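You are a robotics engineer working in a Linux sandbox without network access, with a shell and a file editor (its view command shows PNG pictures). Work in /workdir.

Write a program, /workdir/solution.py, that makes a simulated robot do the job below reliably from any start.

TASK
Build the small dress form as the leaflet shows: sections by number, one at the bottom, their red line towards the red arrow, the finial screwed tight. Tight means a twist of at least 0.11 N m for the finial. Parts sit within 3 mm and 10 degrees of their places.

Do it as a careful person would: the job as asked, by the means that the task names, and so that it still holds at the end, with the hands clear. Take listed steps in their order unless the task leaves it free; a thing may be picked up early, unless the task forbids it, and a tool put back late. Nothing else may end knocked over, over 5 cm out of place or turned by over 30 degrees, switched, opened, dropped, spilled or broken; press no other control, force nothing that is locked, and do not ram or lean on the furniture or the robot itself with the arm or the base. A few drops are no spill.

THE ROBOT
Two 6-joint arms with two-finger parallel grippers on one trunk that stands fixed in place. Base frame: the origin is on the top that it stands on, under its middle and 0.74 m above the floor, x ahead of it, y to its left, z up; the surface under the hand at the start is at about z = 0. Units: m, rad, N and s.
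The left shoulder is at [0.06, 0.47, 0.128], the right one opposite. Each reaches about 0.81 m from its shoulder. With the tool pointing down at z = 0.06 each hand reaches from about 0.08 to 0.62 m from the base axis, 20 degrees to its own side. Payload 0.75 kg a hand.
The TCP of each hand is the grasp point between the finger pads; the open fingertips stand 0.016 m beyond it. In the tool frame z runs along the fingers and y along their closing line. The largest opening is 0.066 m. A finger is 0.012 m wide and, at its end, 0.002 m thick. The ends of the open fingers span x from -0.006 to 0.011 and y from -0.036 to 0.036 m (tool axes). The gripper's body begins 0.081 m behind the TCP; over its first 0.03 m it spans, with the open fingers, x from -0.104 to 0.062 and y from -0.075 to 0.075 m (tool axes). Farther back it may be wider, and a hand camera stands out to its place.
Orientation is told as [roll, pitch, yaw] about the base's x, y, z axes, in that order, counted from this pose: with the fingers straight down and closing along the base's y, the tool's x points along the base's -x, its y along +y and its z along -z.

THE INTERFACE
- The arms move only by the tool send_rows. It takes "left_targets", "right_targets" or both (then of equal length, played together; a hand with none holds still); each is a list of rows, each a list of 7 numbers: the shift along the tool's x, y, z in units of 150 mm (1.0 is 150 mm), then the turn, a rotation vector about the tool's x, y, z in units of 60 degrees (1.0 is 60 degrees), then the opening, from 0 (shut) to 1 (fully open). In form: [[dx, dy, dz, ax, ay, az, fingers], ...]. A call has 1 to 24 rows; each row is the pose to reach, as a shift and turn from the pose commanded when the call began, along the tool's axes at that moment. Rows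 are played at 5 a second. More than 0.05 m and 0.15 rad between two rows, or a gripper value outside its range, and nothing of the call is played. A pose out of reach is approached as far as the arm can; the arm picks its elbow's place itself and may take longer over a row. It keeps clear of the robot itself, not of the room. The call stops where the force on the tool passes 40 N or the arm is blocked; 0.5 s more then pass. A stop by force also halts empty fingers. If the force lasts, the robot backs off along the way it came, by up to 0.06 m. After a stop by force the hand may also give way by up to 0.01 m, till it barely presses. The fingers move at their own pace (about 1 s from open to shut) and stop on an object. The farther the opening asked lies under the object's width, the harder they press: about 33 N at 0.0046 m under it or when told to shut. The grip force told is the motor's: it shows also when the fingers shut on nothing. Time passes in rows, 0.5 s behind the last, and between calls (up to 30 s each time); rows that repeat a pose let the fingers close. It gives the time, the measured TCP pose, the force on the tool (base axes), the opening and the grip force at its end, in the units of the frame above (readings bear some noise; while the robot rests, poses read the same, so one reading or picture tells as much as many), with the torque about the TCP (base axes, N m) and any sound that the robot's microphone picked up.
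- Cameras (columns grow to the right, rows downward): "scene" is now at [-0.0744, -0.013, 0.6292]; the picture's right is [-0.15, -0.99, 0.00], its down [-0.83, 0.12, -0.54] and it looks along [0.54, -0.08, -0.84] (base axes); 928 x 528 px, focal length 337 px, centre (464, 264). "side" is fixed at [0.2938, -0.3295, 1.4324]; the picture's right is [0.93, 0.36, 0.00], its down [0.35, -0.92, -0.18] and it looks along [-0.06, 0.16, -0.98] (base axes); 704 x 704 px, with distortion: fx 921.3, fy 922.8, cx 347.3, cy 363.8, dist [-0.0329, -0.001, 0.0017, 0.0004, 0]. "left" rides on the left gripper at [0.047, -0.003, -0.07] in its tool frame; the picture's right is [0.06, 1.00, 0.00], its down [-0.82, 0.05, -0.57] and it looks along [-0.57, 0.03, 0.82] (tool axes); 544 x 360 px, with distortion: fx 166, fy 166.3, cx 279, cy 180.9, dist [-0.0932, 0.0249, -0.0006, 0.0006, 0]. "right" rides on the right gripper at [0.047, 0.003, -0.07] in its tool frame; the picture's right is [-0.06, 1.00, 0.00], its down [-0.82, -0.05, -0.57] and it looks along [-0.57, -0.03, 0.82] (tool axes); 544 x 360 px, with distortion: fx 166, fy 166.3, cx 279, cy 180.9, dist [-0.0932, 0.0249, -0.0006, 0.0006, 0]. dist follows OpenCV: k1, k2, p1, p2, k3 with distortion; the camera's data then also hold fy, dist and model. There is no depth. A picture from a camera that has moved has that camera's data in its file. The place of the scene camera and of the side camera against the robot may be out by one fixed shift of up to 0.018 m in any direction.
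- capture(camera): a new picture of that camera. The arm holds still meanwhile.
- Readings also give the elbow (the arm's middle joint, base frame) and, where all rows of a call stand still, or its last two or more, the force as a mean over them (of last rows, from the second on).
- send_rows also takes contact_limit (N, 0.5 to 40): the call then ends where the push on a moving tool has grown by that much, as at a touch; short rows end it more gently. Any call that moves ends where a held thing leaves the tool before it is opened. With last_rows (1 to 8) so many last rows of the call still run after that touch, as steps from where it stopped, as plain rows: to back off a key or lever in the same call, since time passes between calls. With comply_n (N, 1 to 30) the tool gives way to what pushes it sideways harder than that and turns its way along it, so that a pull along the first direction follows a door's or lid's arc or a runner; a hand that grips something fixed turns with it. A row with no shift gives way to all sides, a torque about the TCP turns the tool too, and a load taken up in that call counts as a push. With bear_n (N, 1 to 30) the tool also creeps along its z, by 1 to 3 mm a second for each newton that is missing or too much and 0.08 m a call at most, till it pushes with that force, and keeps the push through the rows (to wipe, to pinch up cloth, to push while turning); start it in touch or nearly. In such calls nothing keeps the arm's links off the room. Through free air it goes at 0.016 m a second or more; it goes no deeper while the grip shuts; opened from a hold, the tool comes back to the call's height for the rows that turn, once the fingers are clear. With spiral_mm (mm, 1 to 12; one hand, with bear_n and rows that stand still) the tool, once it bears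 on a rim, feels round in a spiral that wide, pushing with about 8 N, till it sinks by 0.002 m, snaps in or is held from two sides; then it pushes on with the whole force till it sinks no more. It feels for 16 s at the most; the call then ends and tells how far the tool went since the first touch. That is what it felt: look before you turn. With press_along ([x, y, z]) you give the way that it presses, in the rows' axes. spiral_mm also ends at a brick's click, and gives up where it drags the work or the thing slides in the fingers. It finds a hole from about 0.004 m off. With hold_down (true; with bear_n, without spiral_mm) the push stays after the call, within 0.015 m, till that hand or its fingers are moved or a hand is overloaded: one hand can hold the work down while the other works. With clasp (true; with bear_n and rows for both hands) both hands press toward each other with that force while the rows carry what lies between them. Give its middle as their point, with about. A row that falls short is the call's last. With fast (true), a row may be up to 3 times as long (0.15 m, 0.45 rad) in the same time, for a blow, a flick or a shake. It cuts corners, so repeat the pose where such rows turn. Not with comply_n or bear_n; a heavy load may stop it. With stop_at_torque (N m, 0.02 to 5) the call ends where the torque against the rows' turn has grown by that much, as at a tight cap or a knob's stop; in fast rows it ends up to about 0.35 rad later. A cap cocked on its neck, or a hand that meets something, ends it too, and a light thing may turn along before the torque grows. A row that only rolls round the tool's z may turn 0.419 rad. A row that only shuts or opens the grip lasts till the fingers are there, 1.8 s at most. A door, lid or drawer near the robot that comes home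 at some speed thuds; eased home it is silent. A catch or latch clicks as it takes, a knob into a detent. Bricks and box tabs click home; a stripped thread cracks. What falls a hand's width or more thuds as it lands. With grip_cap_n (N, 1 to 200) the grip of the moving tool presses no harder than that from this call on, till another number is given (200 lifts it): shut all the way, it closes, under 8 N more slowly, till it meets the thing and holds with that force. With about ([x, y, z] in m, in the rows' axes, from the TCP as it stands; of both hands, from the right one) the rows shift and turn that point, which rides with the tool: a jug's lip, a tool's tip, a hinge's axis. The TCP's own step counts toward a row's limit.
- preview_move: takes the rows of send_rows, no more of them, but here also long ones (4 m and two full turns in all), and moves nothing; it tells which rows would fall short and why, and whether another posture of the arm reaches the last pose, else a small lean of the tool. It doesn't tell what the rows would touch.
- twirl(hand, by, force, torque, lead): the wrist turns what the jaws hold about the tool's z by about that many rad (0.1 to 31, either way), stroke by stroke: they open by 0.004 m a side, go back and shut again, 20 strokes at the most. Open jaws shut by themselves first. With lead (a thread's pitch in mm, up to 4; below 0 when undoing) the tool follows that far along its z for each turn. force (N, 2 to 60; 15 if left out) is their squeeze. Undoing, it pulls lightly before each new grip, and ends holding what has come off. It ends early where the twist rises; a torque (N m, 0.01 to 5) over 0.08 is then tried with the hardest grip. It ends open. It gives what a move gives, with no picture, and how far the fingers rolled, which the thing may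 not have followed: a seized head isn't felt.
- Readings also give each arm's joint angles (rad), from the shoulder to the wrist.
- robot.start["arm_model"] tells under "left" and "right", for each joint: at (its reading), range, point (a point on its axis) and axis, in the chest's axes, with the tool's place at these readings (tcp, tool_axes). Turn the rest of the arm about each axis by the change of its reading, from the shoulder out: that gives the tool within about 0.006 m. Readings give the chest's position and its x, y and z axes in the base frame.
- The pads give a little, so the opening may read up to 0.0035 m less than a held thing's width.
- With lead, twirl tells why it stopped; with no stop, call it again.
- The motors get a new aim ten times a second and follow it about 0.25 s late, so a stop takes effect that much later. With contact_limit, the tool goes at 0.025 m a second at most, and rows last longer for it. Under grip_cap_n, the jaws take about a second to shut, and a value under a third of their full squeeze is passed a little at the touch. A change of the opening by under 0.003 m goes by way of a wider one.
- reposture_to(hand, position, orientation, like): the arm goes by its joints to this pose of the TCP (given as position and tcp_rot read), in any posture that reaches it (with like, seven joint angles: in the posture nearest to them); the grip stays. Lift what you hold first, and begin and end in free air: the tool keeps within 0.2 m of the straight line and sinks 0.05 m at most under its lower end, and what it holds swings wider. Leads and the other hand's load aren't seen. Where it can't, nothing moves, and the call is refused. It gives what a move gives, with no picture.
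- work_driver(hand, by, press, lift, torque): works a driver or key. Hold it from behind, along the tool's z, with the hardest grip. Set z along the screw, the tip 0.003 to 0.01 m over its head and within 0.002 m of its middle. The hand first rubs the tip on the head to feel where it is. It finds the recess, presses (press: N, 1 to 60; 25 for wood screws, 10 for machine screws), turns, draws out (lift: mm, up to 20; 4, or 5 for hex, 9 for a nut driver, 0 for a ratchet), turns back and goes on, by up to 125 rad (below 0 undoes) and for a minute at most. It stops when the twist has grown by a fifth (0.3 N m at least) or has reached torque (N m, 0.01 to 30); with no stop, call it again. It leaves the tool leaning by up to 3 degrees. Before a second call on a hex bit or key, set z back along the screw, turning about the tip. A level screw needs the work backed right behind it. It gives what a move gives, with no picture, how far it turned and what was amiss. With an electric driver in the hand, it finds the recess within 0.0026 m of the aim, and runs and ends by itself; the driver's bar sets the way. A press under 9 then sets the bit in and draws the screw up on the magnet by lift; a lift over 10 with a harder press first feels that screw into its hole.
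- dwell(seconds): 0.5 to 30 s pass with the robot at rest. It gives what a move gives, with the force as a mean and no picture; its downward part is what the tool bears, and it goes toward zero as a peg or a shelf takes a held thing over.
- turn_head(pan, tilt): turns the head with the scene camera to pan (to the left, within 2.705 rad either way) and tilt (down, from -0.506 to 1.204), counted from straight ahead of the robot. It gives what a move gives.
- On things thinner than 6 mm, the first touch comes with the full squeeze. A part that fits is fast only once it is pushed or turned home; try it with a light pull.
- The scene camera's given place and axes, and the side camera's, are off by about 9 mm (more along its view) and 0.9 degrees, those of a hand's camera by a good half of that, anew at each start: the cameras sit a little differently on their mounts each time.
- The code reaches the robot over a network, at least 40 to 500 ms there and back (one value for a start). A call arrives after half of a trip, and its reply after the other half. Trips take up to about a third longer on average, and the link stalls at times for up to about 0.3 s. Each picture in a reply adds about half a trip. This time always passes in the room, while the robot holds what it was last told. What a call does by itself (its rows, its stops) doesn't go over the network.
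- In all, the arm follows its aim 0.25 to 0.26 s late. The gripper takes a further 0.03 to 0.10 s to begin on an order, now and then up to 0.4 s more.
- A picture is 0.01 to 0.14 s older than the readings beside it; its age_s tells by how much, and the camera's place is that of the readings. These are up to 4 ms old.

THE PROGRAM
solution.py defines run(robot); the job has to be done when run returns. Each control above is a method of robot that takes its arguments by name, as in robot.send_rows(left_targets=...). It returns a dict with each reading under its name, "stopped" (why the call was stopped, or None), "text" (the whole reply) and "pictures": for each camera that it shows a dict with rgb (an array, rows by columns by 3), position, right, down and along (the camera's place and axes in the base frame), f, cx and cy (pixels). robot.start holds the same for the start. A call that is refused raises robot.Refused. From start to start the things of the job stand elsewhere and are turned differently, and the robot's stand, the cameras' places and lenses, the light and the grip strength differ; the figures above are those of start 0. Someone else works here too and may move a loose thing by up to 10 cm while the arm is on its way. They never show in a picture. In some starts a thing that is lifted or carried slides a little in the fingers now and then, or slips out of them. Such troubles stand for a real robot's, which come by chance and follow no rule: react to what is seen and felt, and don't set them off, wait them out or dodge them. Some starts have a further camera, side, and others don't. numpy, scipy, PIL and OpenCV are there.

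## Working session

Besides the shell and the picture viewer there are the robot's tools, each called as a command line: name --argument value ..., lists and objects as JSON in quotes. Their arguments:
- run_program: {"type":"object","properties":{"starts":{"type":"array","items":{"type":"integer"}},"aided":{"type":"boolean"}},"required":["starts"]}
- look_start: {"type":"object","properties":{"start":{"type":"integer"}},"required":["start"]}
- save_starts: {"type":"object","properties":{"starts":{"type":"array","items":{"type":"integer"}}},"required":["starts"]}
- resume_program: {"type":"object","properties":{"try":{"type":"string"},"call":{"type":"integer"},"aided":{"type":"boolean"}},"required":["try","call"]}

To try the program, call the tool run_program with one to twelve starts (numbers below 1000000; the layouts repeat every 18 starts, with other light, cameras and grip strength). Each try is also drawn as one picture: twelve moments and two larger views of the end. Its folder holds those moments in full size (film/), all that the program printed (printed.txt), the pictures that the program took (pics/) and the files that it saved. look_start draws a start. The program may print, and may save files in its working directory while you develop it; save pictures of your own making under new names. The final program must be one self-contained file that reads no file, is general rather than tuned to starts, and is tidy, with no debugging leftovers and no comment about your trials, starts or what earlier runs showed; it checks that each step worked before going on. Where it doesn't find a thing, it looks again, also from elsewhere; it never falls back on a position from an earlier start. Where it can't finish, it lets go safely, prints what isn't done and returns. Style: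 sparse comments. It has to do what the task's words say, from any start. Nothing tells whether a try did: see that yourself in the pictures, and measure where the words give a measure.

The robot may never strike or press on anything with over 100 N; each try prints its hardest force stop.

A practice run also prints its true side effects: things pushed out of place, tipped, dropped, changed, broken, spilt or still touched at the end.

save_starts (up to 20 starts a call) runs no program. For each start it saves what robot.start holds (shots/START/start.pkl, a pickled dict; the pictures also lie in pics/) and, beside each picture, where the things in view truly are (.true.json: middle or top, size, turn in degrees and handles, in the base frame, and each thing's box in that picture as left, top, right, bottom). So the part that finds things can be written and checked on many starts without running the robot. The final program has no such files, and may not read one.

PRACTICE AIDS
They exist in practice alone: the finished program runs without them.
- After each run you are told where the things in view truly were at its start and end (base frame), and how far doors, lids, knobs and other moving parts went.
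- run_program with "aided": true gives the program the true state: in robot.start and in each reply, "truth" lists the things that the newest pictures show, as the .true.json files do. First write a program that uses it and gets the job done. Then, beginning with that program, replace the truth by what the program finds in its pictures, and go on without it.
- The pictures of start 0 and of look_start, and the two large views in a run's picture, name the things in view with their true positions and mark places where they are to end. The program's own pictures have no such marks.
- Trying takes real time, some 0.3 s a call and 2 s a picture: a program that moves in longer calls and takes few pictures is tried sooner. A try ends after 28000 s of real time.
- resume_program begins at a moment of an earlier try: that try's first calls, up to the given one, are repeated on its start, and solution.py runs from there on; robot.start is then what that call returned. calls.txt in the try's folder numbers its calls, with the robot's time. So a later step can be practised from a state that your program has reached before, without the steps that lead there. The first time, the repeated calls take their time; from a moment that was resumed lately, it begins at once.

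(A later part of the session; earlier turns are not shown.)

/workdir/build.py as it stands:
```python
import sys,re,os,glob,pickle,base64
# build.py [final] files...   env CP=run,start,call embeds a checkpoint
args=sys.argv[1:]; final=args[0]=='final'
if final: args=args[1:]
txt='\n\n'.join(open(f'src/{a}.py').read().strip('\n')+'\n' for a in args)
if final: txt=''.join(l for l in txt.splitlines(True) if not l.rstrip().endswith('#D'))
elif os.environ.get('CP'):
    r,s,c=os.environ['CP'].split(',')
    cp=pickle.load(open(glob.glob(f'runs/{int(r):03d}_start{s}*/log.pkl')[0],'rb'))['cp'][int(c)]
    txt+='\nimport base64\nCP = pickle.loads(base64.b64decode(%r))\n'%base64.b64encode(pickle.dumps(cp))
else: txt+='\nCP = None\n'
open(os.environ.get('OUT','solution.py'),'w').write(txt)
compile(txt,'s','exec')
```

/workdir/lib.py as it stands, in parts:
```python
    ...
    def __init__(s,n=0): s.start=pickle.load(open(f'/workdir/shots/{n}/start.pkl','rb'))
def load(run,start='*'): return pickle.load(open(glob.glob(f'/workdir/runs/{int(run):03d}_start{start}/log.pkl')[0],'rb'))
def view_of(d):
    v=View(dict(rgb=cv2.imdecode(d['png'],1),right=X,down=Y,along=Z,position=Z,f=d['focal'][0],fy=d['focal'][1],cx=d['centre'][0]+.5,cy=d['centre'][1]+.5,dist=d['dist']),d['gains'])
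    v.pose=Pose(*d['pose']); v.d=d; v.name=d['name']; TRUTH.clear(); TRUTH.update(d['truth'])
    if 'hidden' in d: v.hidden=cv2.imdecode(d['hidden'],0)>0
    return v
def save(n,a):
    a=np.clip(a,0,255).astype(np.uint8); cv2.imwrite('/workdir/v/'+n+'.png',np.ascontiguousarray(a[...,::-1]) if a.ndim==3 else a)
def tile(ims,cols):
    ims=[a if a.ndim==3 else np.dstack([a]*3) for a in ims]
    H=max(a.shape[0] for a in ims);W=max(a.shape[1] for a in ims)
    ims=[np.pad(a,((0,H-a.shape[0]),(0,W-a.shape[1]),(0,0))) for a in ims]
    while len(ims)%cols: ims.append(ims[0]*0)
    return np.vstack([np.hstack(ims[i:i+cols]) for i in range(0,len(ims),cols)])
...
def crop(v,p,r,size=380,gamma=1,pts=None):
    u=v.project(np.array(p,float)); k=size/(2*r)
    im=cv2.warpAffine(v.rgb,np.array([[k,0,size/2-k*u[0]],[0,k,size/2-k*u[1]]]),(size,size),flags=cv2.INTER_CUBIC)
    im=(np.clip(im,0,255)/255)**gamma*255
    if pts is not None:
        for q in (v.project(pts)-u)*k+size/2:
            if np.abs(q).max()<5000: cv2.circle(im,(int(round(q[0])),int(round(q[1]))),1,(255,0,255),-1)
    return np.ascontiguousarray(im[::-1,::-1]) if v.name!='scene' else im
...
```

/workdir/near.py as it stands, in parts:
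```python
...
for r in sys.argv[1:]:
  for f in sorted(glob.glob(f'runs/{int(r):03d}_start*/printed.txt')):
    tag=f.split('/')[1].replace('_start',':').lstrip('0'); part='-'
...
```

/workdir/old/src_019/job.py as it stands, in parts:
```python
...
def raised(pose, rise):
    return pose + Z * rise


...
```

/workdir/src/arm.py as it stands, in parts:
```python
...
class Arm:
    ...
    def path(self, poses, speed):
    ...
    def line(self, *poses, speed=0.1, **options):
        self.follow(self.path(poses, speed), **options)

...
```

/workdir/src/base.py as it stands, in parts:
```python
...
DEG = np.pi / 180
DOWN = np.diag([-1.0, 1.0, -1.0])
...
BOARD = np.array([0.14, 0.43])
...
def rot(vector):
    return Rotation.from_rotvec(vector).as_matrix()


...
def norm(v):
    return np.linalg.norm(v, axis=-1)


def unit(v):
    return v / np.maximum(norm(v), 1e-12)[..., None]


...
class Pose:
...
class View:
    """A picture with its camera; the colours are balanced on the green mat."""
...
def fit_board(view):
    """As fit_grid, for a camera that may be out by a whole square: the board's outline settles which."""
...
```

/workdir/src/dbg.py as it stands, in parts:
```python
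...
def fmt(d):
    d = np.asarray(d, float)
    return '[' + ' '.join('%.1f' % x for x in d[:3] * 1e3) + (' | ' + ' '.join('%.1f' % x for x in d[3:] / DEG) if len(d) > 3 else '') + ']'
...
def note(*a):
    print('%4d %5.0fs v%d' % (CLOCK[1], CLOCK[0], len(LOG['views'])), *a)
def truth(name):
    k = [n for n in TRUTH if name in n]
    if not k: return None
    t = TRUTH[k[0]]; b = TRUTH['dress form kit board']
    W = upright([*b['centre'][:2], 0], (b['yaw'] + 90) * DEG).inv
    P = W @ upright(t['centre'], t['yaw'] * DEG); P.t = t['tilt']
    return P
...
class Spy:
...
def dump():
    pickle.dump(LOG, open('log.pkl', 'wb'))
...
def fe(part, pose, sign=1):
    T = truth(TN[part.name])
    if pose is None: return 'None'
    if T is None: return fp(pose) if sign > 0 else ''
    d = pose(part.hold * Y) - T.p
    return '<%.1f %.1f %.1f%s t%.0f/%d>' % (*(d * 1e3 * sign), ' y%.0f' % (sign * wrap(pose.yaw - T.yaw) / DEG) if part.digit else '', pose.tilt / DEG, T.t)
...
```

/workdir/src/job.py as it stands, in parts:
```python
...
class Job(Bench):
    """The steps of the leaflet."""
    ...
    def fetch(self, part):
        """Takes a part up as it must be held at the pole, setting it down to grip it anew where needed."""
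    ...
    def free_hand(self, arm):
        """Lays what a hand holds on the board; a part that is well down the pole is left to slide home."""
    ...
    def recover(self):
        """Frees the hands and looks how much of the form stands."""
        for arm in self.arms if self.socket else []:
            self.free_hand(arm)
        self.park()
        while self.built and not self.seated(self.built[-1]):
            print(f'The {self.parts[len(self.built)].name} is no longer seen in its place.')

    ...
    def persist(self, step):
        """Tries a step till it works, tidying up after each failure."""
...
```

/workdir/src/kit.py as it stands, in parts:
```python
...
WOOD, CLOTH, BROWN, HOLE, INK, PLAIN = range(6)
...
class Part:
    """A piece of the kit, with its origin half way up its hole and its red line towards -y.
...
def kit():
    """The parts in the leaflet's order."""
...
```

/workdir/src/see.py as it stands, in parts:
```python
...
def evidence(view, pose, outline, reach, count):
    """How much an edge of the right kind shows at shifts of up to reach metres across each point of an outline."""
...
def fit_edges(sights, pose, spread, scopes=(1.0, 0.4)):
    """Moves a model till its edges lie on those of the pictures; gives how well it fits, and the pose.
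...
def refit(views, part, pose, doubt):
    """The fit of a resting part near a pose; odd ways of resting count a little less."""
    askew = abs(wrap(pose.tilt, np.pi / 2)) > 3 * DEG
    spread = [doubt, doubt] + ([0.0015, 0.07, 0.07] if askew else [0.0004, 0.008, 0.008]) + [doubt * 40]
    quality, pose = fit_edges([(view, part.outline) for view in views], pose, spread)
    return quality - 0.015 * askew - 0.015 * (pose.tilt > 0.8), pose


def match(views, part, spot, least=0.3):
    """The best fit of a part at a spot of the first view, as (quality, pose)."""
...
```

View /workdir/v/a.png

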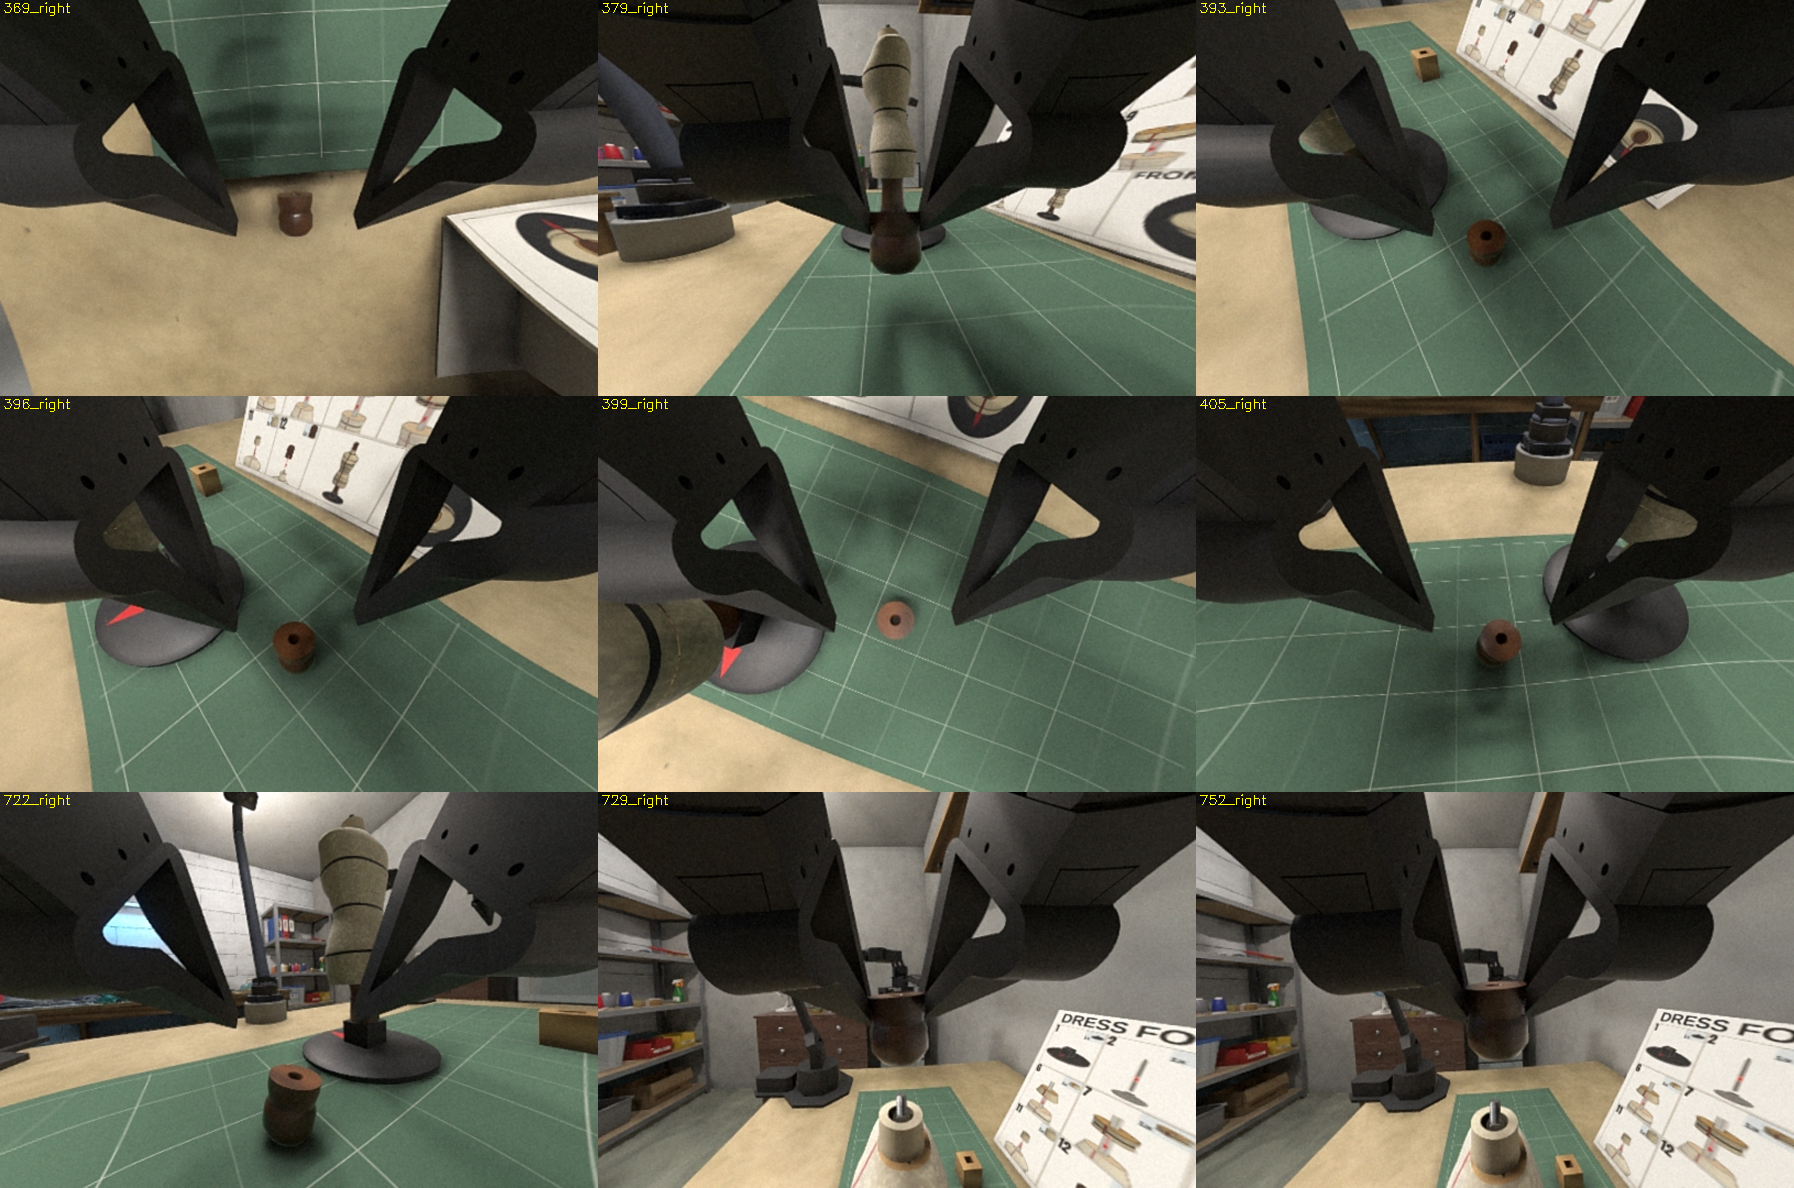

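View /workdir/v/b.png

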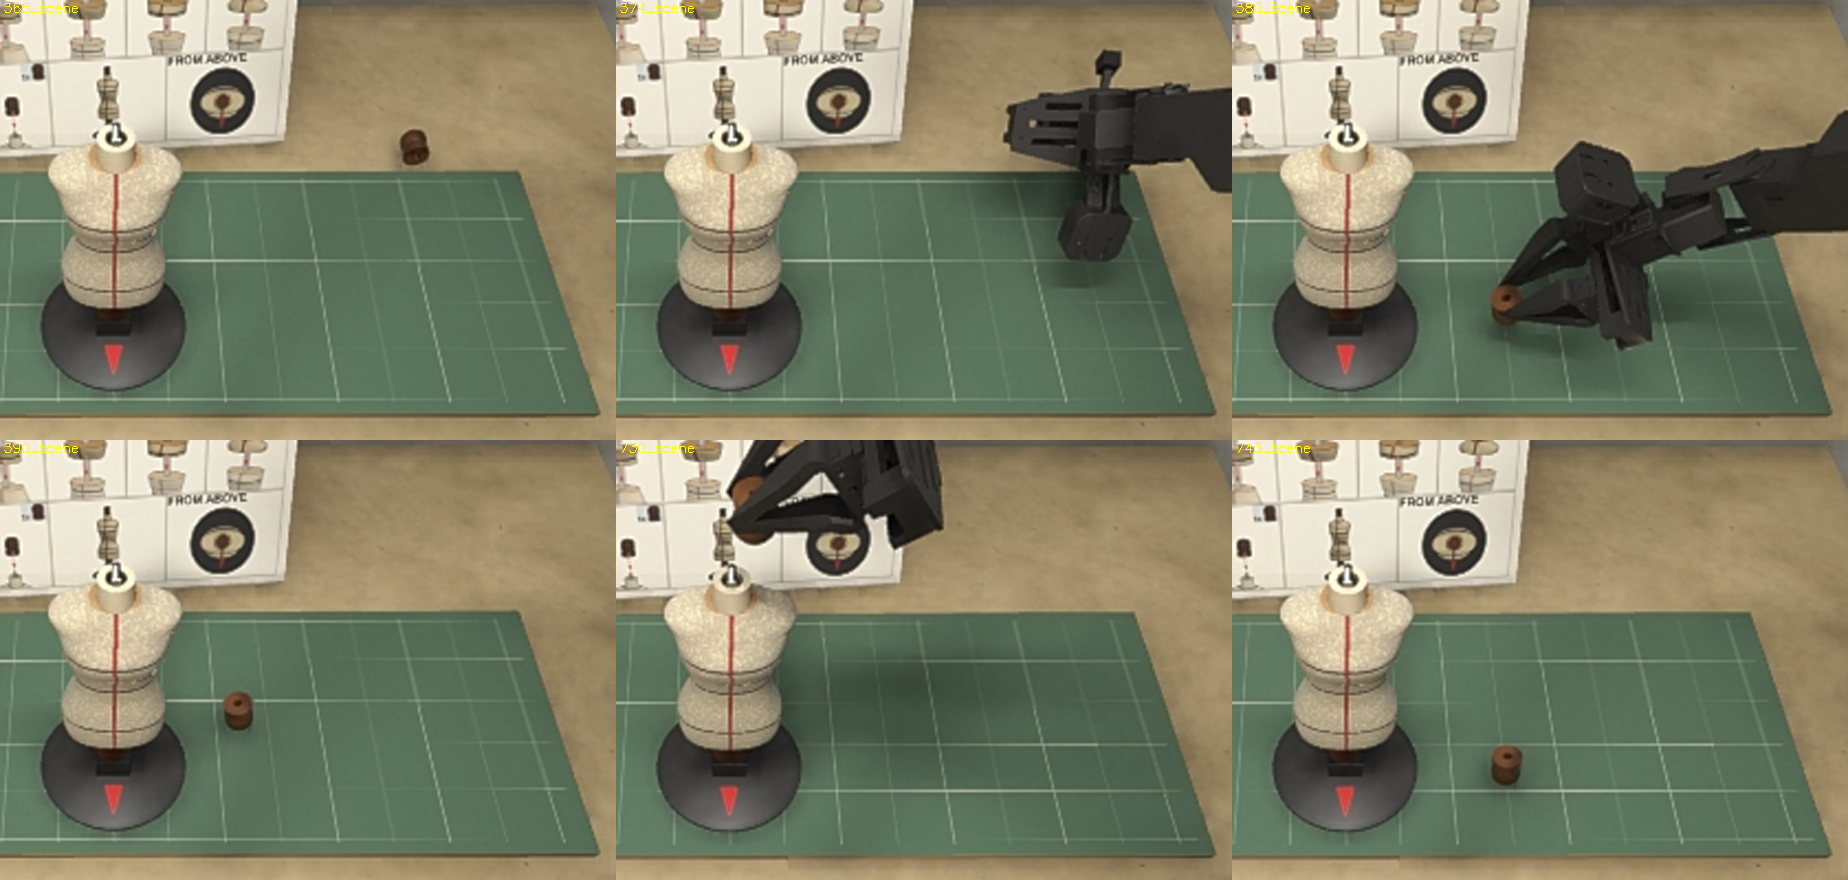

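```bash
cd /workdir; grep -n "def inspect" -A22 src/bench.py | grep "#D"; cat > t20.py <<'E'
from lib import *
import re
# all inspections of lying finials
out=[]
for d in sorted(glob.glob('runs/0[23][0-9]_start*')):
    if int(d[5:8])<21 or not os.path.exists(d+'/log.pkl'): continue
    ls=[l for l in open(d+'/printed.txt') if 'inspect finial' in l]
    if not ls: continue
    L=pickle.load(open(d+'/log.pkl','rb'))
    for l in ls:
        k=int(l.split()[2][1:])-1
        v=L['views'][k]
        if 'finial' not in v['truth']: continue
        sc=[w for w in L['views'][:k] if w['name']=='scene' and 'finial' in w['truth'] and norm(np.subtract(w['truth']['finial']['centre'],v['truth']['finial']['centre']))<0.0015]
        t=v['truth']['finial']
        out.append((d,k,v,sc[1:2]+sc[-1:]))
        if t['tilt']>20: print(d,k,t['centre'],t['yaw'],t['tilt'],t.get('size'),len(sc),l[14:100].strip())
pickle.dump(out,open('fin.pkl','wb')); print(len(out))
E
OMP_NUM_THREADS=1 python3 t20.py; P=runs/038_start200/pics; python3 - <<'E'
import cv2,numpy as np
ims=[]
for n,(x,y),r in (('369',(268,194),28),('722',(266,283),48),('729',(273,214),45),('752',(274,208),45),('399',(270,204),28),('379',(270,220),45)):
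    a=cv2.imread(f'runs/038_start200/pics/{n}_right.png')[::-1,::-1]
    c=a[y-r:y+r,x-r:x+r]; c=(255*(cv2.resize(c,(560,560),interpolation=cv2.INTER_CUBIC)/255.)**0.6).astype(np.uint8); ims.append(c)
cv2.imwrite('v/a.png',np.vstack([np.hstack(ims[:3]),np.hstack(ims[3:])]))
E
```

```text
170-        LOG['views'][-1]['what'] = ('inspect', part.name)  #D
180-        note('inspect', part.name, '%.2f %.2f' % (joint, quality), fe(part, pose), 'own', fe(part, close))  #D
runs/021_start15 82 [0.367, -0.118, 0.023] -152.0 90 [0.027, 0.027, 0.032] 2 3 inspect finial 0.67 0.60 <0.1 -0.1 -0.6 t90/90> own <0.1 0.1 -0.2 t90/90>
runs/021_start15 83 [0.365, -0.2, 0.022] 0.0 90 [0.027, 0.027, 0.032] 0 4 inspect finial 0.47 0.48 <-0.6 -0.5 0.8 t90/90> own <-0.6 -0.7 0.9 t90/90>
runs/021_start2 68 [0.503, -0.324, 0.013] 88.0 91 [0.027, 0.027, 0.032] 22 9 inspect finial 0.69 0.62 <1.3 -0.1 -0.5 t90/91> own <1.4 -0.3 -0.8 t90/91>
runs/021_start2 69 [0.503, -0.324, 0.013] 88.0 91 [0.027, 0.027, 0.032] 22 0 inspect finial 0.62 0.58 <0.1 0.3 0.4 t90/91> own <-1.1 0.7 -0.0 t90/91>
runs/021_start3 69 [0.412, -0.455, 0.014] 0.0 90 [0.027, 0.027, 0.032] 22 0 inspect finial 0.63 0.48 <-0.7 1.2 -0.4 t90/90> own <-0.5 1.4 -0.6 t90/90>
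runs/021_start4 66 [0.493, -0.321, 0.014] 90.0 90 [0.027, 0.027, 0.032] 22 7 inspect finial 0.64 0.49 <-0.7 -0.3 -0.1 t90/90> own <-0.8 -0.4 -0.2 t90/90>
runs/021_start6 82 [0.336, -0.411, 0.013] 176.0 91 [0.027, 0.027, 0.032] 26 3 inspect finial 0.58 0.51 <0.8 0.2 0.1 t90/91> own <0.9 -0.3 -0.8 t90/91>
runs/021_start6 83 [0.336, -0.411, 0.013] 176.0 91 [0.027, 0.027, 0.032] 26 4 inspect finial 0.55 0.45 <0.7 0.4 0.5 t90/91> own <0.2 1.5 0.0 t90/91>
runs/022_start30 69 [0.491, -0.363, 0.014] 92.0 90 [0.027, 0.027, 0.032] 22 0 inspect finial 0.59 0.47 <-0.7 0.5 -0.3 t90/90> own <-1.0 0.3 -0.2 t90/90>
runs/022_start30 70 [0.271, -0.151, 0.023] 0.0 90 [0.027, 0.027, 0.032] 0 1 inspect finial 0.59 0.59 <0.6 0.5 -0.8 t90/90> own <0.5 0.5 -1.0 t90/90>
runs/022_start6 83 [0.336, -0.411, 0.013] 176.0 91 [0.027, 0.027, 0.032] 27 4 inspect finial 0.62 0.57 <-0.6 1.5 1.3 t90/91> own <-0.7 2.0 1.6 t90/91>
runs/022_start6 84 [0.336, -0.411, 0.013] 176.0 91 [0.027, 0.027, 0.032] 27 5 inspect finial 0.55 0.43 <-0.1 1.3 0.7 t90/91> own <0.4 1.2 0.2 t90/91>
runs/030_start112 66 [0.493, -0.322, 0.014] 90.0 90 [0.027, 0.027, 0.032] 22 7 inspect finial 0.68 0.59 <0.2 0.6 -0.8 t90/90> own <0.2 0.6 -1.0 t90/90>
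runs/030_start112 67 [0.493, -0.322, 0.014] 90.0 90 [0.027, 0.027, 0.032] 22 8 inspect finial 0.63 0.54 <-0.0 0.7 -0.4 t90/90> own <-0.8 0.5 -0.5 t90/90>
runs/030_start156 72 [0.491, -0.363, 0.014] 92.0 90 [0.027, 0.027, 0.032] 25 3 inspect finial 0.62 0.46 <-0.6 0.4 -0.3 t90/90> own <-0.8 0.4 -0.4 t90/90>
runs/030_start156 74 [0.271, -0.151, 0.023] 0.0 90 [0.027, 0.027, 0.032] 0 5 inspect finial 0.58 0.58 <0.2 0.3 -0.6 t90/90> own <0.2 0.4 -0.8 t90/90>
runs/031_start102 72 [0.491, -0.363, 0.014] 92.0 90 [0.027, 0.027, 0.032] 25 3 inspect finial 0.62 0.54 <-0.6 0.5 -0.4 t90/90> own <-0.6 0.5 -0.6 t91/90>
runs/031_start102 74 [0.273, -0.15, 0.023] 1.0 90 [0.027, 0.027, 0.032] 0 5 inspect finial 0.63 0.63 <-0.1 0.8 -0.8 t90/90> own <-0.0 0.9 -0.9 t90/90>
runs/031_start110 70 [0.503, -0.323, 0.013] 88.0 91 [0.027, 0.027, 0.032] 24 1 inspect finial 0.72 0.64 <-0.5 -0.2 0.2 t90/91> own <-0.5 -0.3 -0.0 t90/91>
runs/031_start110 71 [0.503, -0.323, 0.013] 88.0 91 [0.027, 0.027, 0.032] 24 2 inspect finial 0.67 0.54 <-0.5 -0.2 0.3 t90/91> own <-0.4 -0.3 0.5 t90/91>
runs/031_start111 72 [0.412, -0.455, 0.014] 0.0 90 [0.027, 0.027, 0.032] 25 3 inspect finial 0.64 0.57 <-1.1 1.5 -0.1 t90/90> own <-0.9 2.1 0.3 t90/90>
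runs/031_start111 73 [0.412, -0.455, 0.014] 0.0 90 [0.027, 0.027, 0.032] 25 4 inspect finial 0.58 0.45 <-0.8 1.3 -0.3 t90/90> own <-0.6 1.3 -0.6 t90/90>
runs/031_start114 78 [0.336, -0.411, 0.013] 176.0 91 [0.027, 0.027, 0.032] 28 9 inspect finial 0.63 0.58 <0.5 0.3 0.3 t90/91> own <0.5 0.3 -0.1 t90/91>
runs/031_start114 79 [0.336, -0.411, 0.013] 176.0 91 [0.027, 0.027, 0.032] 28 0 inspect finial 0.60 0.50 <0.4 0.5 0.5 t90/91> own <0.2 1.4 -0.1 t90/91>
runs/034_start120 72 [0.491, -0.363, 0.014] 92.0 90 [0.027, 0.027, 0.032] 25 3 inspect finial 0.60 0.46 <-0.4 0.5 -0.1 t90/90> own <-0.5 0.4 0.2 t90/90>
runs/034_start128 72 [0.503, -0.324, 0.013] 88.0 91 [0.027, 0.027, 0.032] 25 3 inspect finial 0.67 0.56 <-0.5 0.7 0.4 t90/91> own <-0.6 0.6 0.3 t90/91>
runs/034_start129 72 [0.412, -0.455, 0.014] 0.0 90 [0.027, 0.027, 0.032] 25 3 inspect finial 0.66 0.51 <-0.7 1.0 -0.6 t90/90> own <-0.6 1.1 -0.8 t90/90>
runs/034_start130 68 [0.493, -0.322, 0.014] 90.0 90 [0.027, 0.027, 0.032] 23 9 inspect finial 0.70 0.62 <-0.2 0.9 -0.4 t90/90> own <-0.1 1.0 -0.3 t90/90>
runs/034_start130 69 [0.493, -0.322, 0.014] 90.0 90 [0.027, 0.027, 0.032] 23 0 inspect finial 0.65 0.53 <-0.2 0.8 -0.4 t90/90> own <-1.1 0.7 -0.0 t90/90>
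runs/037_start132 78 [0.336, -0.411, 0.013] 176.0 91 [0.027, 0.027, 0.032] 28 9 inspect finial 0.63 0.57 <-0.5 2.0 1.4 t90/91> own <-0.4 2.7 2.1 t90/91>
runs/037_start132 79 [0.336, -0.411, 0.013] 176.0 91 [0.027, 0.027, 0.032] 28 0 inspect finial 0.57 0.48 <0.0 1.5 0.8 t90/91> own <0.1 1.2 0.2 t90/91>
runs/037_start146 70 [0.503, -0.323, 0.013] 88.0 91 [0.027, 0.027, 0.032] 24 1 inspect finial 0.69 0.62 <-0.2 -0.4 0.0 t90/91> own <-0.1 -0.5 -0.6 t90/91>
runs/037_start146 71 [0.503, -0.323, 0.013] 88.0 91 [0.027, 0.027, 0.032] 24 2 inspect finial 0.64 0.53 <-0.4 -0.3 0.2 t90/91> own <-1.1 -0.2 -0.6 t90/91>
runs/039_start200 70 [0.503, -0.323, 0.013] 88.0 91 [0.027, 0.027, 0.032] 24 1 inspect finial 0.68 0.60 <-1.8 0.4 0.7 t90/91> own <-1.9 0.2 0.7 t90/91>
runs/039_start200 71 [0.503, -0.323, 0.013] 88.0 91 [0.027, 0.027, 0.032] 24 2 inspect finial 0.63 0.58 <-1.4 0.1 0.2 t90/91> own <-0.4 -0.3 0.5 t90/91>
runs/039_start218 70 [0.503, -0.324, 0.013] 88.0 91 [0.027, 0.027, 0.032] 24 1 inspect finial 0.66 0.52 <-0.4 0.7 0.4 t90/91> own <-0.5 0.7 0.2 t90/91>
runs/039_start219 72 [0.412, -0.455, 0.014] 0.0 90 [0.027, 0.027, 0.032] 25 3 inspect finial 0.61 0.47 <-0.6 1.3 -0.4 t90/90> own <-0.6 1.3 -0.6 t90/90>
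runs/039_start220 66 [0.493, -0.321, 0.014] 90.0 90 [0.027, 0.027, 0.032] 22 7 inspect finial 0.66 0.52 <-0.5 -0.3 -0.4 t90/90> own <-1.3 -0.5 -0.0 t90/90>
119
```

View /workdir/v/a.png

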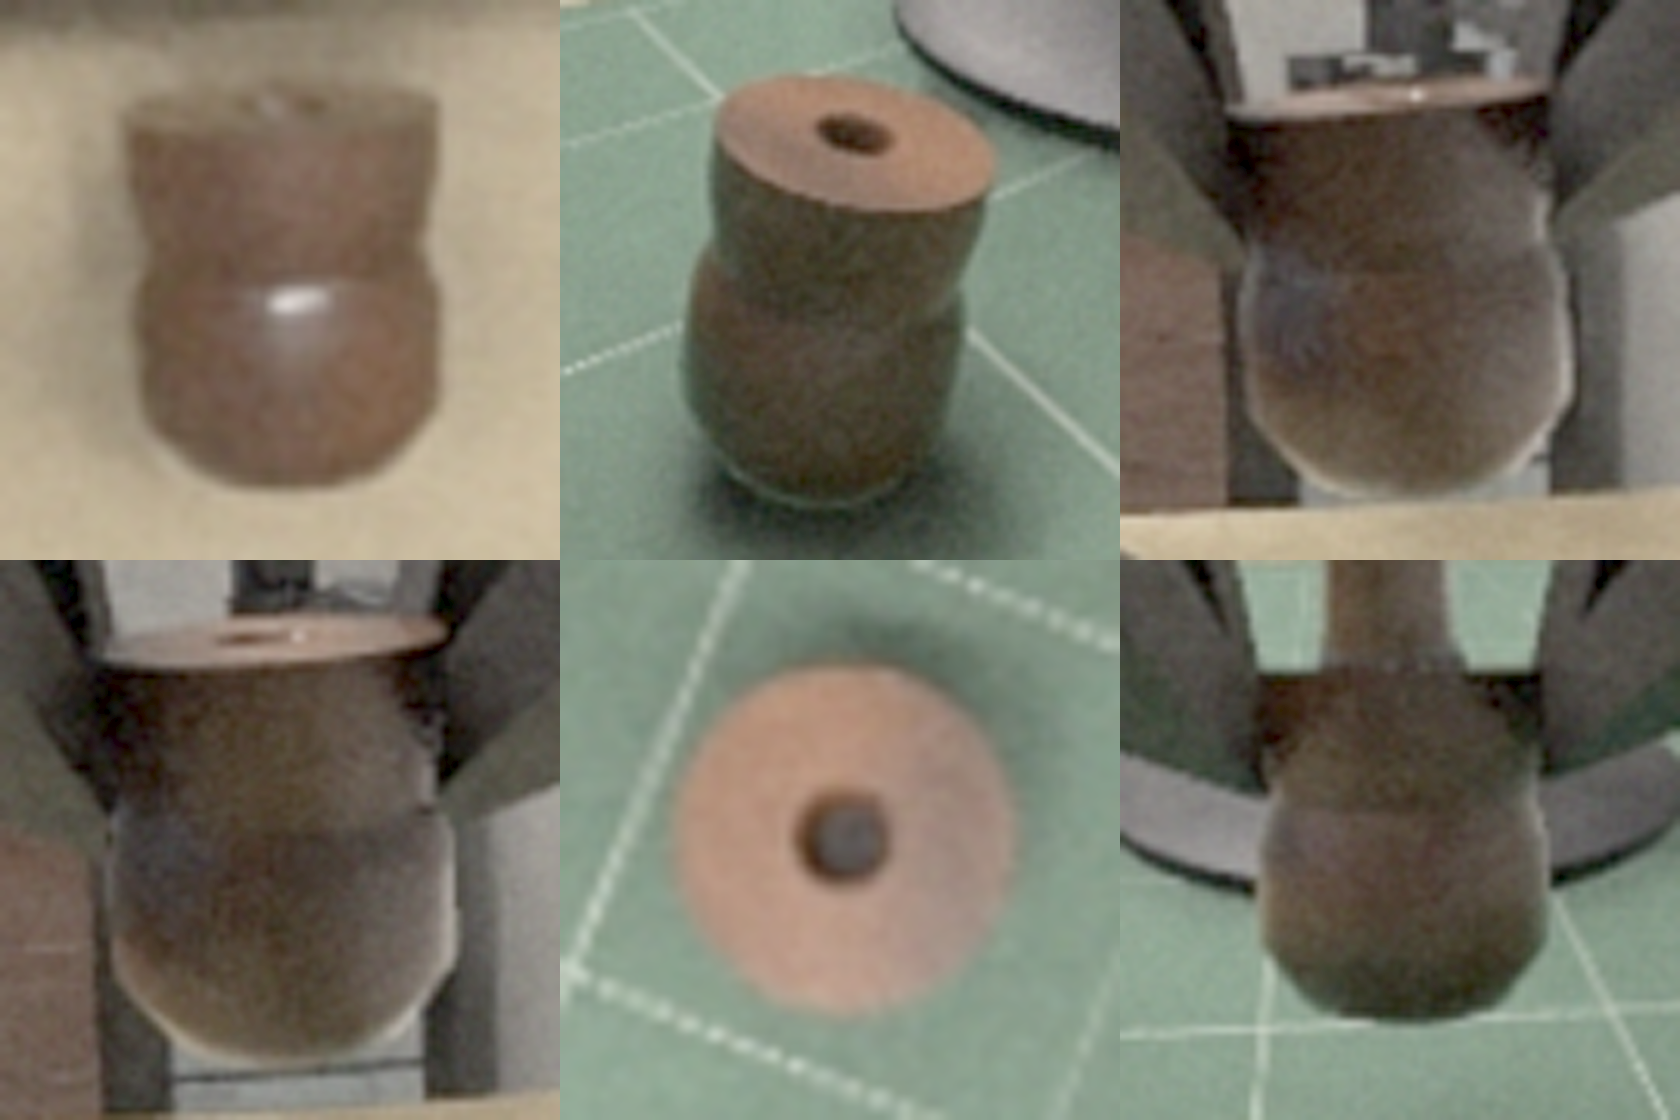

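```bash
cd /workdir && cat >> lib.py <<'E'
def pic(run,start,name,centre):
    d=f'/workdir/runs/{int(run):03d}_start{start}/pics/{name}'
    p=json.load(open(d+'.json')); p['rgb']=cv2.imread(d+'.png')[...,::-1]
    v=View(p); v.name=name.split('_')[1]; v.pose=Pose([-centre[0],-centre[1],0])@v.told
    f=fit_board(v); v.fitted=bool(f)
    if f: v.pose=f[0]
    return v
E
cat > t21.py <<'E'
from lib import *
D=pickle.load(open('fin.pkl','rb')); P=kit()[-1]
if len(sys.argv)>1: P=Part('finial',BROWN,eval(sys.argv[1]),hold=20)
cases=[]
for d,k,v,sc in D:
    t=v['truth']['finial']
    if t['tilt']>20 and sc:
        vs=[view_of(sc[0]),view_of(v)]; cases.append((d[5:]+':%d'%k,vs,truth('finial').p))
cases.append(('038_200',[pic(38,200,'006_scene',(.332,0)),pic(38,200,'369_right',(.332,0))],np.array([.171,-.323,.0133])))
for n,vs,p in cases:
    j,pose=match(vs,P,p)
    out=unit(p*[1,1,0]-np.r_[np.clip(p[:2],0.02-BOARD,BOARD-0.02),0])
    ok=pose.R[:,2]@out>0
    r=pose if ok else pose@Pose(R=DOWN)
    f=lambda vv,q:max(refit(vv,P,q+s*q.R[:,2],0.003)[0] for s in(-.002,0,.002))
    print(n,'OK ' if ok else 'BAD','%.2f'%j,' | '.join('%.2f %.2f'%(f(vv,r),f(vv,r)-f(vv,r@Pose(R=DOWN))) for vv in (vs[:1],vs[1:],vs)),'view angle %.0f'%(np.arccos(unit(vs[1].pose.p-p)@r.R[:,2])/DEG))
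E
OMP_NUM_THREADS=1 python3 t21.py
```

```text
021_start15:82 BAD 0.67 0.67 -0.08 | 0.48 -0.13 | 0.57 -0.11 view angle 110
021_start2:68 OK  0.70 0.79 0.00 | 0.62 0.23 | 0.71 0.13 view angle 103
021_start2:69 OK  0.69 0.79 0.00 | 0.59 0.18 | 0.70 0.11 view angle 86
021_start3:69 OK  0.63 0.75 0.00 | 0.48 0.08 | 0.63 0.05 view angle 78
021_start4:66 OK  0.64 0.77 0.01 | 0.49 0.10 | 0.64 0.07 view angle 83
021_start6:82 OK  0.62 0.70 0.00 | 0.52 0.17 | 0.62 0.10 view angle 103
021_start6:83 OK  0.58 0.70 0.00 | 0.44 0.08 | 0.58 0.06 view angle 79
022_start30:69 OK  0.59 0.72 0.01 | 0.47 0.07 | 0.59 0.04 view angle 108
022_start6:83 OK  0.62 0.69 -0.02 | 0.56 0.19 | 0.63 0.09 view angle 103
022_start6:84 OK  0.57 0.69 -0.02 | 0.43 0.07 | 0.57 0.04 view angle 77
030_start112:66 OK  0.68 0.76 -0.00 | 0.59 0.09 | 0.68 0.05 view angle 104
030_start112:67 OK  0.66 0.76 -0.00 | 0.54 0.06 | 0.66 0.04 view angle 85
030_start156:72 OK  0.62 0.76 0.02 | 0.47 0.05 | 0.62 0.05 view angle 107
031_start102:72 OK  0.62 0.73 0.03 | 0.54 0.09 | 0.62 0.06 view angle 110
031_start110:70 OK  0.73 0.81 -0.00 | 0.65 0.21 | 0.73 0.12 view angle 107
031_start110:71 OK  0.68 0.80 0.00 | 0.54 0.13 | 0.68 0.08 view angle 83
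031_start111:72 OK  0.66 0.76 -0.00 | 0.55 0.21 | 0.66 0.12 view angle 104
031_start111:73 OK  0.60 0.76 -0.00 | 0.46 0.07 | 0.60 0.02 view angle 75
031_start114:78 OK  0.66 0.72 -0.01 | 0.58 0.22 | 0.66 0.11 view angle 104
031_start114:79 OK  0.62 0.72 -0.01 | 0.50 0.12 | 0.62 0.07 view angle 80
034_start120:72 OK  0.60 0.73 0.03 | 0.46 0.11 | 0.61 0.09 view angle 84
034_start128:72 OK  0.67 0.76 0.01 | 0.56 0.16 | 0.67 0.11 view angle 86
034_start129:72 OK  0.66 0.78 0.01 | 0.51 0.05 | 0.66 0.05 view angle 79
034_start130:68 OK  0.70 0.77 -0.00 | 0.62 0.16 | 0.70 0.09 view angle 105
034_start130:69 OK  0.66 0.77 -0.00 | 0.53 0.05 | 0.66 0.04 view angle 84
037_start132:78 OK  0.65 0.72 -0.00 | 0.56 0.24 | 0.65 0.12 view angle 101
037_start132:79 OK  0.61 0.72 -0.00 | 0.49 0.12 | 0.61 0.07 view angle 79
037_start146:70 OK  0.70 0.77 -0.01 | 0.62 0.21 | 0.70 0.11 view angle 104
037_start146:71 OK  0.66 0.77 -0.01 | 0.54 0.11 | 0.66 0.08 view angle 87
039_start200:70 OK  0.68 0.77 -0.01 | 0.59 0.17 | 0.68 0.10 view angle 106
039_start200:71 OK  0.68 0.77 -0.01 | 0.58 0.17 | 0.68 0.09 view angle 82
039_start218:70 OK  0.66 0.77 0.01 | 0.53 0.13 | 0.66 0.08 view angle 86
039_start219:72 OK  0.60 0.73 0.01 | 0.47 0.04 | 0.61 0.04 view angle 81
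039_start220:66 OK  0.66 0.80 0.01 | 0.52 0.04 | 0.66 0.03 view angle 86
038_200 BAD 0.53 0.76 -0.02 | 0.35 -0.08 | 0.50 -0.07 view angle 103
```

```bash
cd /workdir && cat > t22.py <<'E'
from lib import *
P=kit()[-1]
if len(sys.argv)>1: P=Part('finial',BROWN,eval(sys.argv[1]),hold=20)
vs=[pic(38,200,'006_scene',(.332,0)),pic(38,200,'369_right',(.332,0))]; p=np.array([.171,-.323,.0133])
print([(v.fitted,fmt(v.pose-Pose([-.332,0,0])@v.told)) for v in vs])
T=Pose(p,rot(Y*np.pi/2)); ims=[]
for q in (T,refit(vs[1:],P,T,.003)[1],refit(vs[1:],P,T@Pose(R=DOWN),.003)[1],fit_edges([(vs[1],P.outline)],T,[.003,.003,.003,.03,.03,.1])[1]):
    v=vs[1]; tb,pts,_=evidence(v,q,P.outline,1e-5,3); print(fmt(q-T),tb[:,1].mean(),len(pts)); print(tb[:,1])
    ims.append(crop(v,p,28,470,.6,q(pts)))
save('a',tile(ims,4))
E
OMP_NUM_THREADS=1 python3 t22.py
```

```text
[(True, '[8.5 8.3 0.5 | 0.6 -0.6 0.1]'), (False, '[0.0 0.0 0.0 | 0.0 0.0 0.0]')]
[0.0 0.0 0.0 | 0.0 0.0 0.0] 0.090491265 92
[0.08 0.07 0.17 0.07 0.07 0.08 0.04 0.03 0.05 0.02 0.04 0.02 0.13 0.1  0.07 0.12 0.07 0.09 0.13 0.11 0.15 0.11 0.08 0.18 0.11 0.09 0.08 0.06 0.12 0.09 0.07 0.05 0.05 0.02 0.09 0.09 0.12 0.07 0.66
 0.45 0.1  0.28 0.06 0.06 0.06 0.06 0.07 0.06 0.05 0.05 0.06 0.09 0.08 0.05 0.01 0.06 0.09 0.09 0.08 0.07 0.06 0.06 0.05 0.04 0.05 0.06 0.06 0.06 0.09 0.11 0.05 0.08 0.09 0.13 0.04 0.04 0.01 0.02
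 0.07 0.04 0.09 0.11 0.1  0.14 0.11 0.09 0.11 0.11 0.12 0.1  0.08 0.18]
[5.4 4.2 -0.7 | 0.0 -0.1 1.2] 0.5808656 90
[0.37 0.5  0.67 0.67 0.75 0.77 0.15 0.69 0.68 0.69 0.64 0.66 0.72 0.71 0.69 0.75 0.57 0.59 0.72 0.69 0.71 0.71 0.62 0.56 0.7  0.68 0.63 0.6  0.7  0.77 0.76 0.71 0.71 0.74 0.78 0.77 0.76 0.8  0.76
 0.76 0.77 0.79 0.49 0.43 0.39 0.16 0.26 0.1  0.19 0.12 0.13 0.14 0.15 0.15 0.21 0.38 0.54 0.53 0.53 0.22 0.26 0.42 0.34 0.1  0.07 0.16 0.08 0.54 0.61 0.71 0.72 0.74 0.77 0.73 0.7  0.68 0.7  0.8
 0.82 0.81 0.8  0.79 0.78 0.78 0.78 0.78 0.8  0.81 0.81 0.81]
[0.6 3.9 -0.1 | 2.3 -179.7 0.0] 0.38979483 94
[0.72 0.76 0.76 0.71 0.61 0.42 0.65 0.72 0.74 0.71 0.68 0.58 0.52 0.76 0.57 0.5  0.63 0.71 0.45 0.19 0.48 0.64 0.74 0.75 0.23 0.44 0.34 0.48 0.77 0.59 0.14 0.57 0.7  0.13 0.15 0.04 0.09 0.07 0.12
 0.04 0.04 0.03 0.56 0.54 0.61 0.7  0.71 0.78 0.75 0.68 0.54 0.44 0.48 0.52 0.46 0.35 0.34 0.32 0.5  0.67 0.76 0.75 0.69 0.63 0.62 0.51 0.62 0.45 0.24 0.3  0.16 0.14 0.14 0.06 0.05 0.04 0.04 0.04
 0.05 0.03 0.02 0.02 0.02 0.03 0.03 0.03 0.03 0.03 0.03 0.03 0.04 0.04 0.03 0.03]
[6.0 4.3 -2.3 | -0.0 0.6 0.5] 0.5884386 90
[0.21 0.72 0.7  0.71 0.76 0.77 0.13 0.64 0.64 0.61 0.62 0.64 0.72 0.74 0.72 0.77 0.61 0.64 0.74 0.71 0.73 0.73 0.67 0.65 0.71 0.7  0.66 0.65 0.74 0.77 0.78 0.74 0.71 0.75 0.77 0.75 0.75 0.8  0.75
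 0.73 0.76 0.79 0.5  0.45 0.42 0.15 0.14 0.11 0.13 0.14 0.16 0.16 0.18 0.17 0.17 0.22 0.54 0.53 0.42 0.22 0.36 0.49 0.22 0.1  0.08 0.18 0.12 0.64 0.64 0.75 0.77 0.76 0.78 0.75 0.75 0.73 0.72 0.74
 0.8  0.81 0.81 0.81 0.8  0.8  0.8  0.8  0.81 0.82 0.82 0.81]
```

View /workdir/v/a.png

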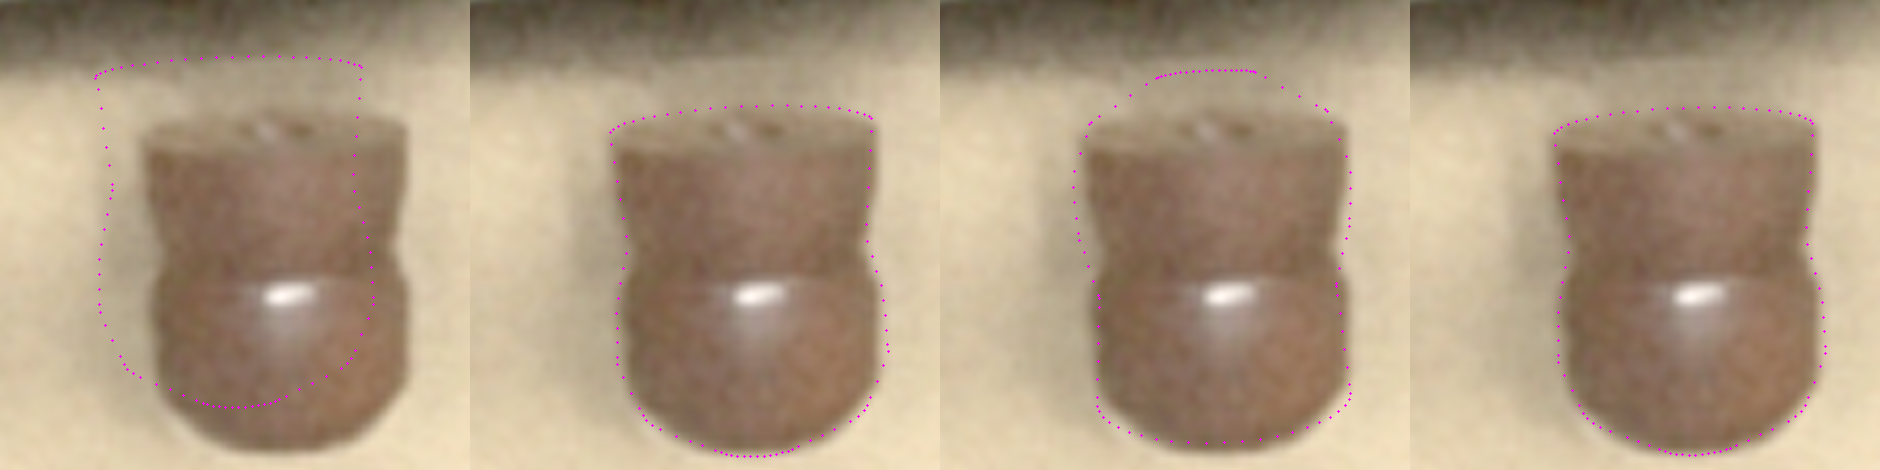

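```bash
cd /workdir && cat src/x6.py | head -30; grep -n "#D" src/job.py | sed -n 1,60p | cut -c1-200; cat > src/x8.py <<'E'
def fault(job, where, arm, part): pass
SINK = [0]
plain_off = off_floor
def off_floor(pose):
    return plain_off(pose) + Z * -SINK[0]
def trial(robot):
    job = Job(Spy(robot))
    job.persist(job.begin)
    part = job.parts[8]
    for cap, sink in (16, 0), (16, 2), (7, 0), (7, 2), (200, 0), (200, 2), (16, -2), (7, -2), (16, 0):
        part.squeeze, SINK[0] = cap, sink / 1000
        gaps = []
        try:
            arm = job.fetch(part)
            gaps = [arm.first_gap, arm.gap]
            top = raised(arm.pose, -0.03)
            for k in range(5):
                arm.line(top, raised(top, 0.02), top, raised(top, 0.02), top, speed=0.04)
                gaps.append(arm.gap)
            note('TRIAL', cap, sink, np.round(np.array(gaps) * 1e3, 1), arm.reply[arm.name + '_gripper_force'], fe(part, arm.held))
            SINK[0] = 0
            job.free_hand(arm)
        except Trouble as t:
            note('TRIAL', cap, sink, np.round(np.array(gaps) * 1e3, 1), t)
            SINK[0] = 0
            job.recover()
def run(robot):
    import traceback
    try: trial(robot)
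    except Exception: traceback.print_exc(file=__import__('sys').stdout)
    finally: dump(); print(' ' * 2500 + '.')
E
python3 build.py base dbg arm kit see plan bench job x8
```

```text
def run(robot):
    robot = Spy(robot); job = Job(robot); job.begin()
    rng = np.random.default_rng(int(abs(robot.start['left_position'][0]) * 1e4))
    ks = rng.permutation(7)[:4] + 2
    for n, k in enumerate([*ks, 0]):
        part = job.parts[k]
        try:
            arm = job.fetch(part)
            if k == 0:
                job.go(arm, arm.pose + (job.socket.p - arm.held.p) * [1, 1, 0] * rng.uniform(0.2, 1) + 0.02 * Z, rest=0)
            elif n == 3:
                job.go(arm, raised(job.socket, 0.25) @ arm.in_hand.inv + Y * arm.side * 0.12, rest=0)
            else:
                spot = max(itertools.islice(job.free_spots(arm, part, job.socket.R), 300), key=lambda s: distance(s.p[None], job.posts()).min())
                for h in rng.permutation(12) * 30:
                    P = tool(spot.p + 0.05 * Z, h * DEG, -(112 - (180 - arm.in_hand.tilt / DEG)) * DEG)
                    for up in (0, 0.02, 0.04):
                        if passable(arm, [raised(P, up)], job.posts()) > 0.01: break
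                    else: continue
                    job.go(arm, raised(P, up)); break
            job.let_go(arm, None)
            arm.line(raised(arm.pose, 0.03))
            job.park(); v = job.scene()
            job.strays = []; job.strays = find_strays(v, job.posts())
            note('RESULT', part.name, ft(TN[part.name]))
        except Trouble as t:
            note('RESULT', part.name, t); job.recover()
    checkpoint(job, 'dropped')
    for v in job.lookouts(): pass
134:                note('rejected', arm.name, 'lean %.0f' % (180 - hand.tilt / DEG))  #D
140:            note('plan', part.name, fp(part.pose), arm.name, 'lean %.0f' % (180 - hand.tilt / DEG), action.__name__, fp(spot))  #D
162:                state(arm, 'blocked', fmt(stop - arm.pose))  #D
169:        note('gripped %.1f' % (arm.gap * 1e3), fmt(miss), fe(part, arm.held))  #D
173:        fault(self, 'lifted', arm, part)  #D
184:        note('dragged', ft(TN[part.name]), arm.force)  #D
200:        note('set down', fmt(arm.held - spot), fe(arm.load, arm.held))  #D
216:        LOG['views'][-1]['what'] = LOG['views'][-2]['what'] = ('above', part.name); LOG['views'][-1]['held'] = arm.held.p, arm.held.R  #D
226:        note('in hand %.2f' % quality, fmt(seen - arm.held), 'err', fe(part, seen), 'gap %.1f' % (arm.gap * 1e3))  #D
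255:            state(arm, 'probe', fmt(arm.pose @ end() - self.socket))  #D
258:                state(arm, 'push', fmt(arm.pose @ end() - self.socket))  #D
270:        T = truth('pole')  #D
271:        if T: note('tip %.2f' % quality, fmt(pose(Z * POLE) - self.socket.p), 'err', fmt(pose(Z * POLE) - (2 * T.p - [-0.05, 0, 0.02])))  #D
286:            note('probe', fmt(arm.held - over), arm.force, fe(part, arm.held))  #D
289:                note('probe', fmt(arm.held - over), arm.force, fe(part, arm.held))  #D
300:            note('low', fmt(arm.held - raised(seat, rise)), arm.force, fe(part, arm.held))  #D
305:        note('seated', fmt(arm.held - seat), arm.force, fe(part, arm.held))  #D
384:            note('stroke', _, felt, '%.0f' % (wrap(arm.pose.yaw + np.pi - middle) / DEG), fmt((arm.pose @ PAD).p - ball - Z * self.slack_thread), '%.2f' % (arm.torque[2] - np.median(self.idle_twis
389:            note('squeeze', fmt((arm.pose @ PAD).p - ball), ft('finial'), ft('pole'))  #D
440:            checkpoint(self, self.parts[len(self.built)].name)  #D
443:        checkpoint(self, 'tighten')  #D
458:                note('TROUBLE', ft(TN[self.parts[min(len(self.built), 10)].name]))  #D
463:    robot = Spy(robot)  #D
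465:    if CP: job = restore(robot, CP); job.begin = lambda: 0  #D
478:    note('END', *[p.name[:2] + fe(p, job.seat(p), -1) for p in job.parts], ft('foot'))  #D
```

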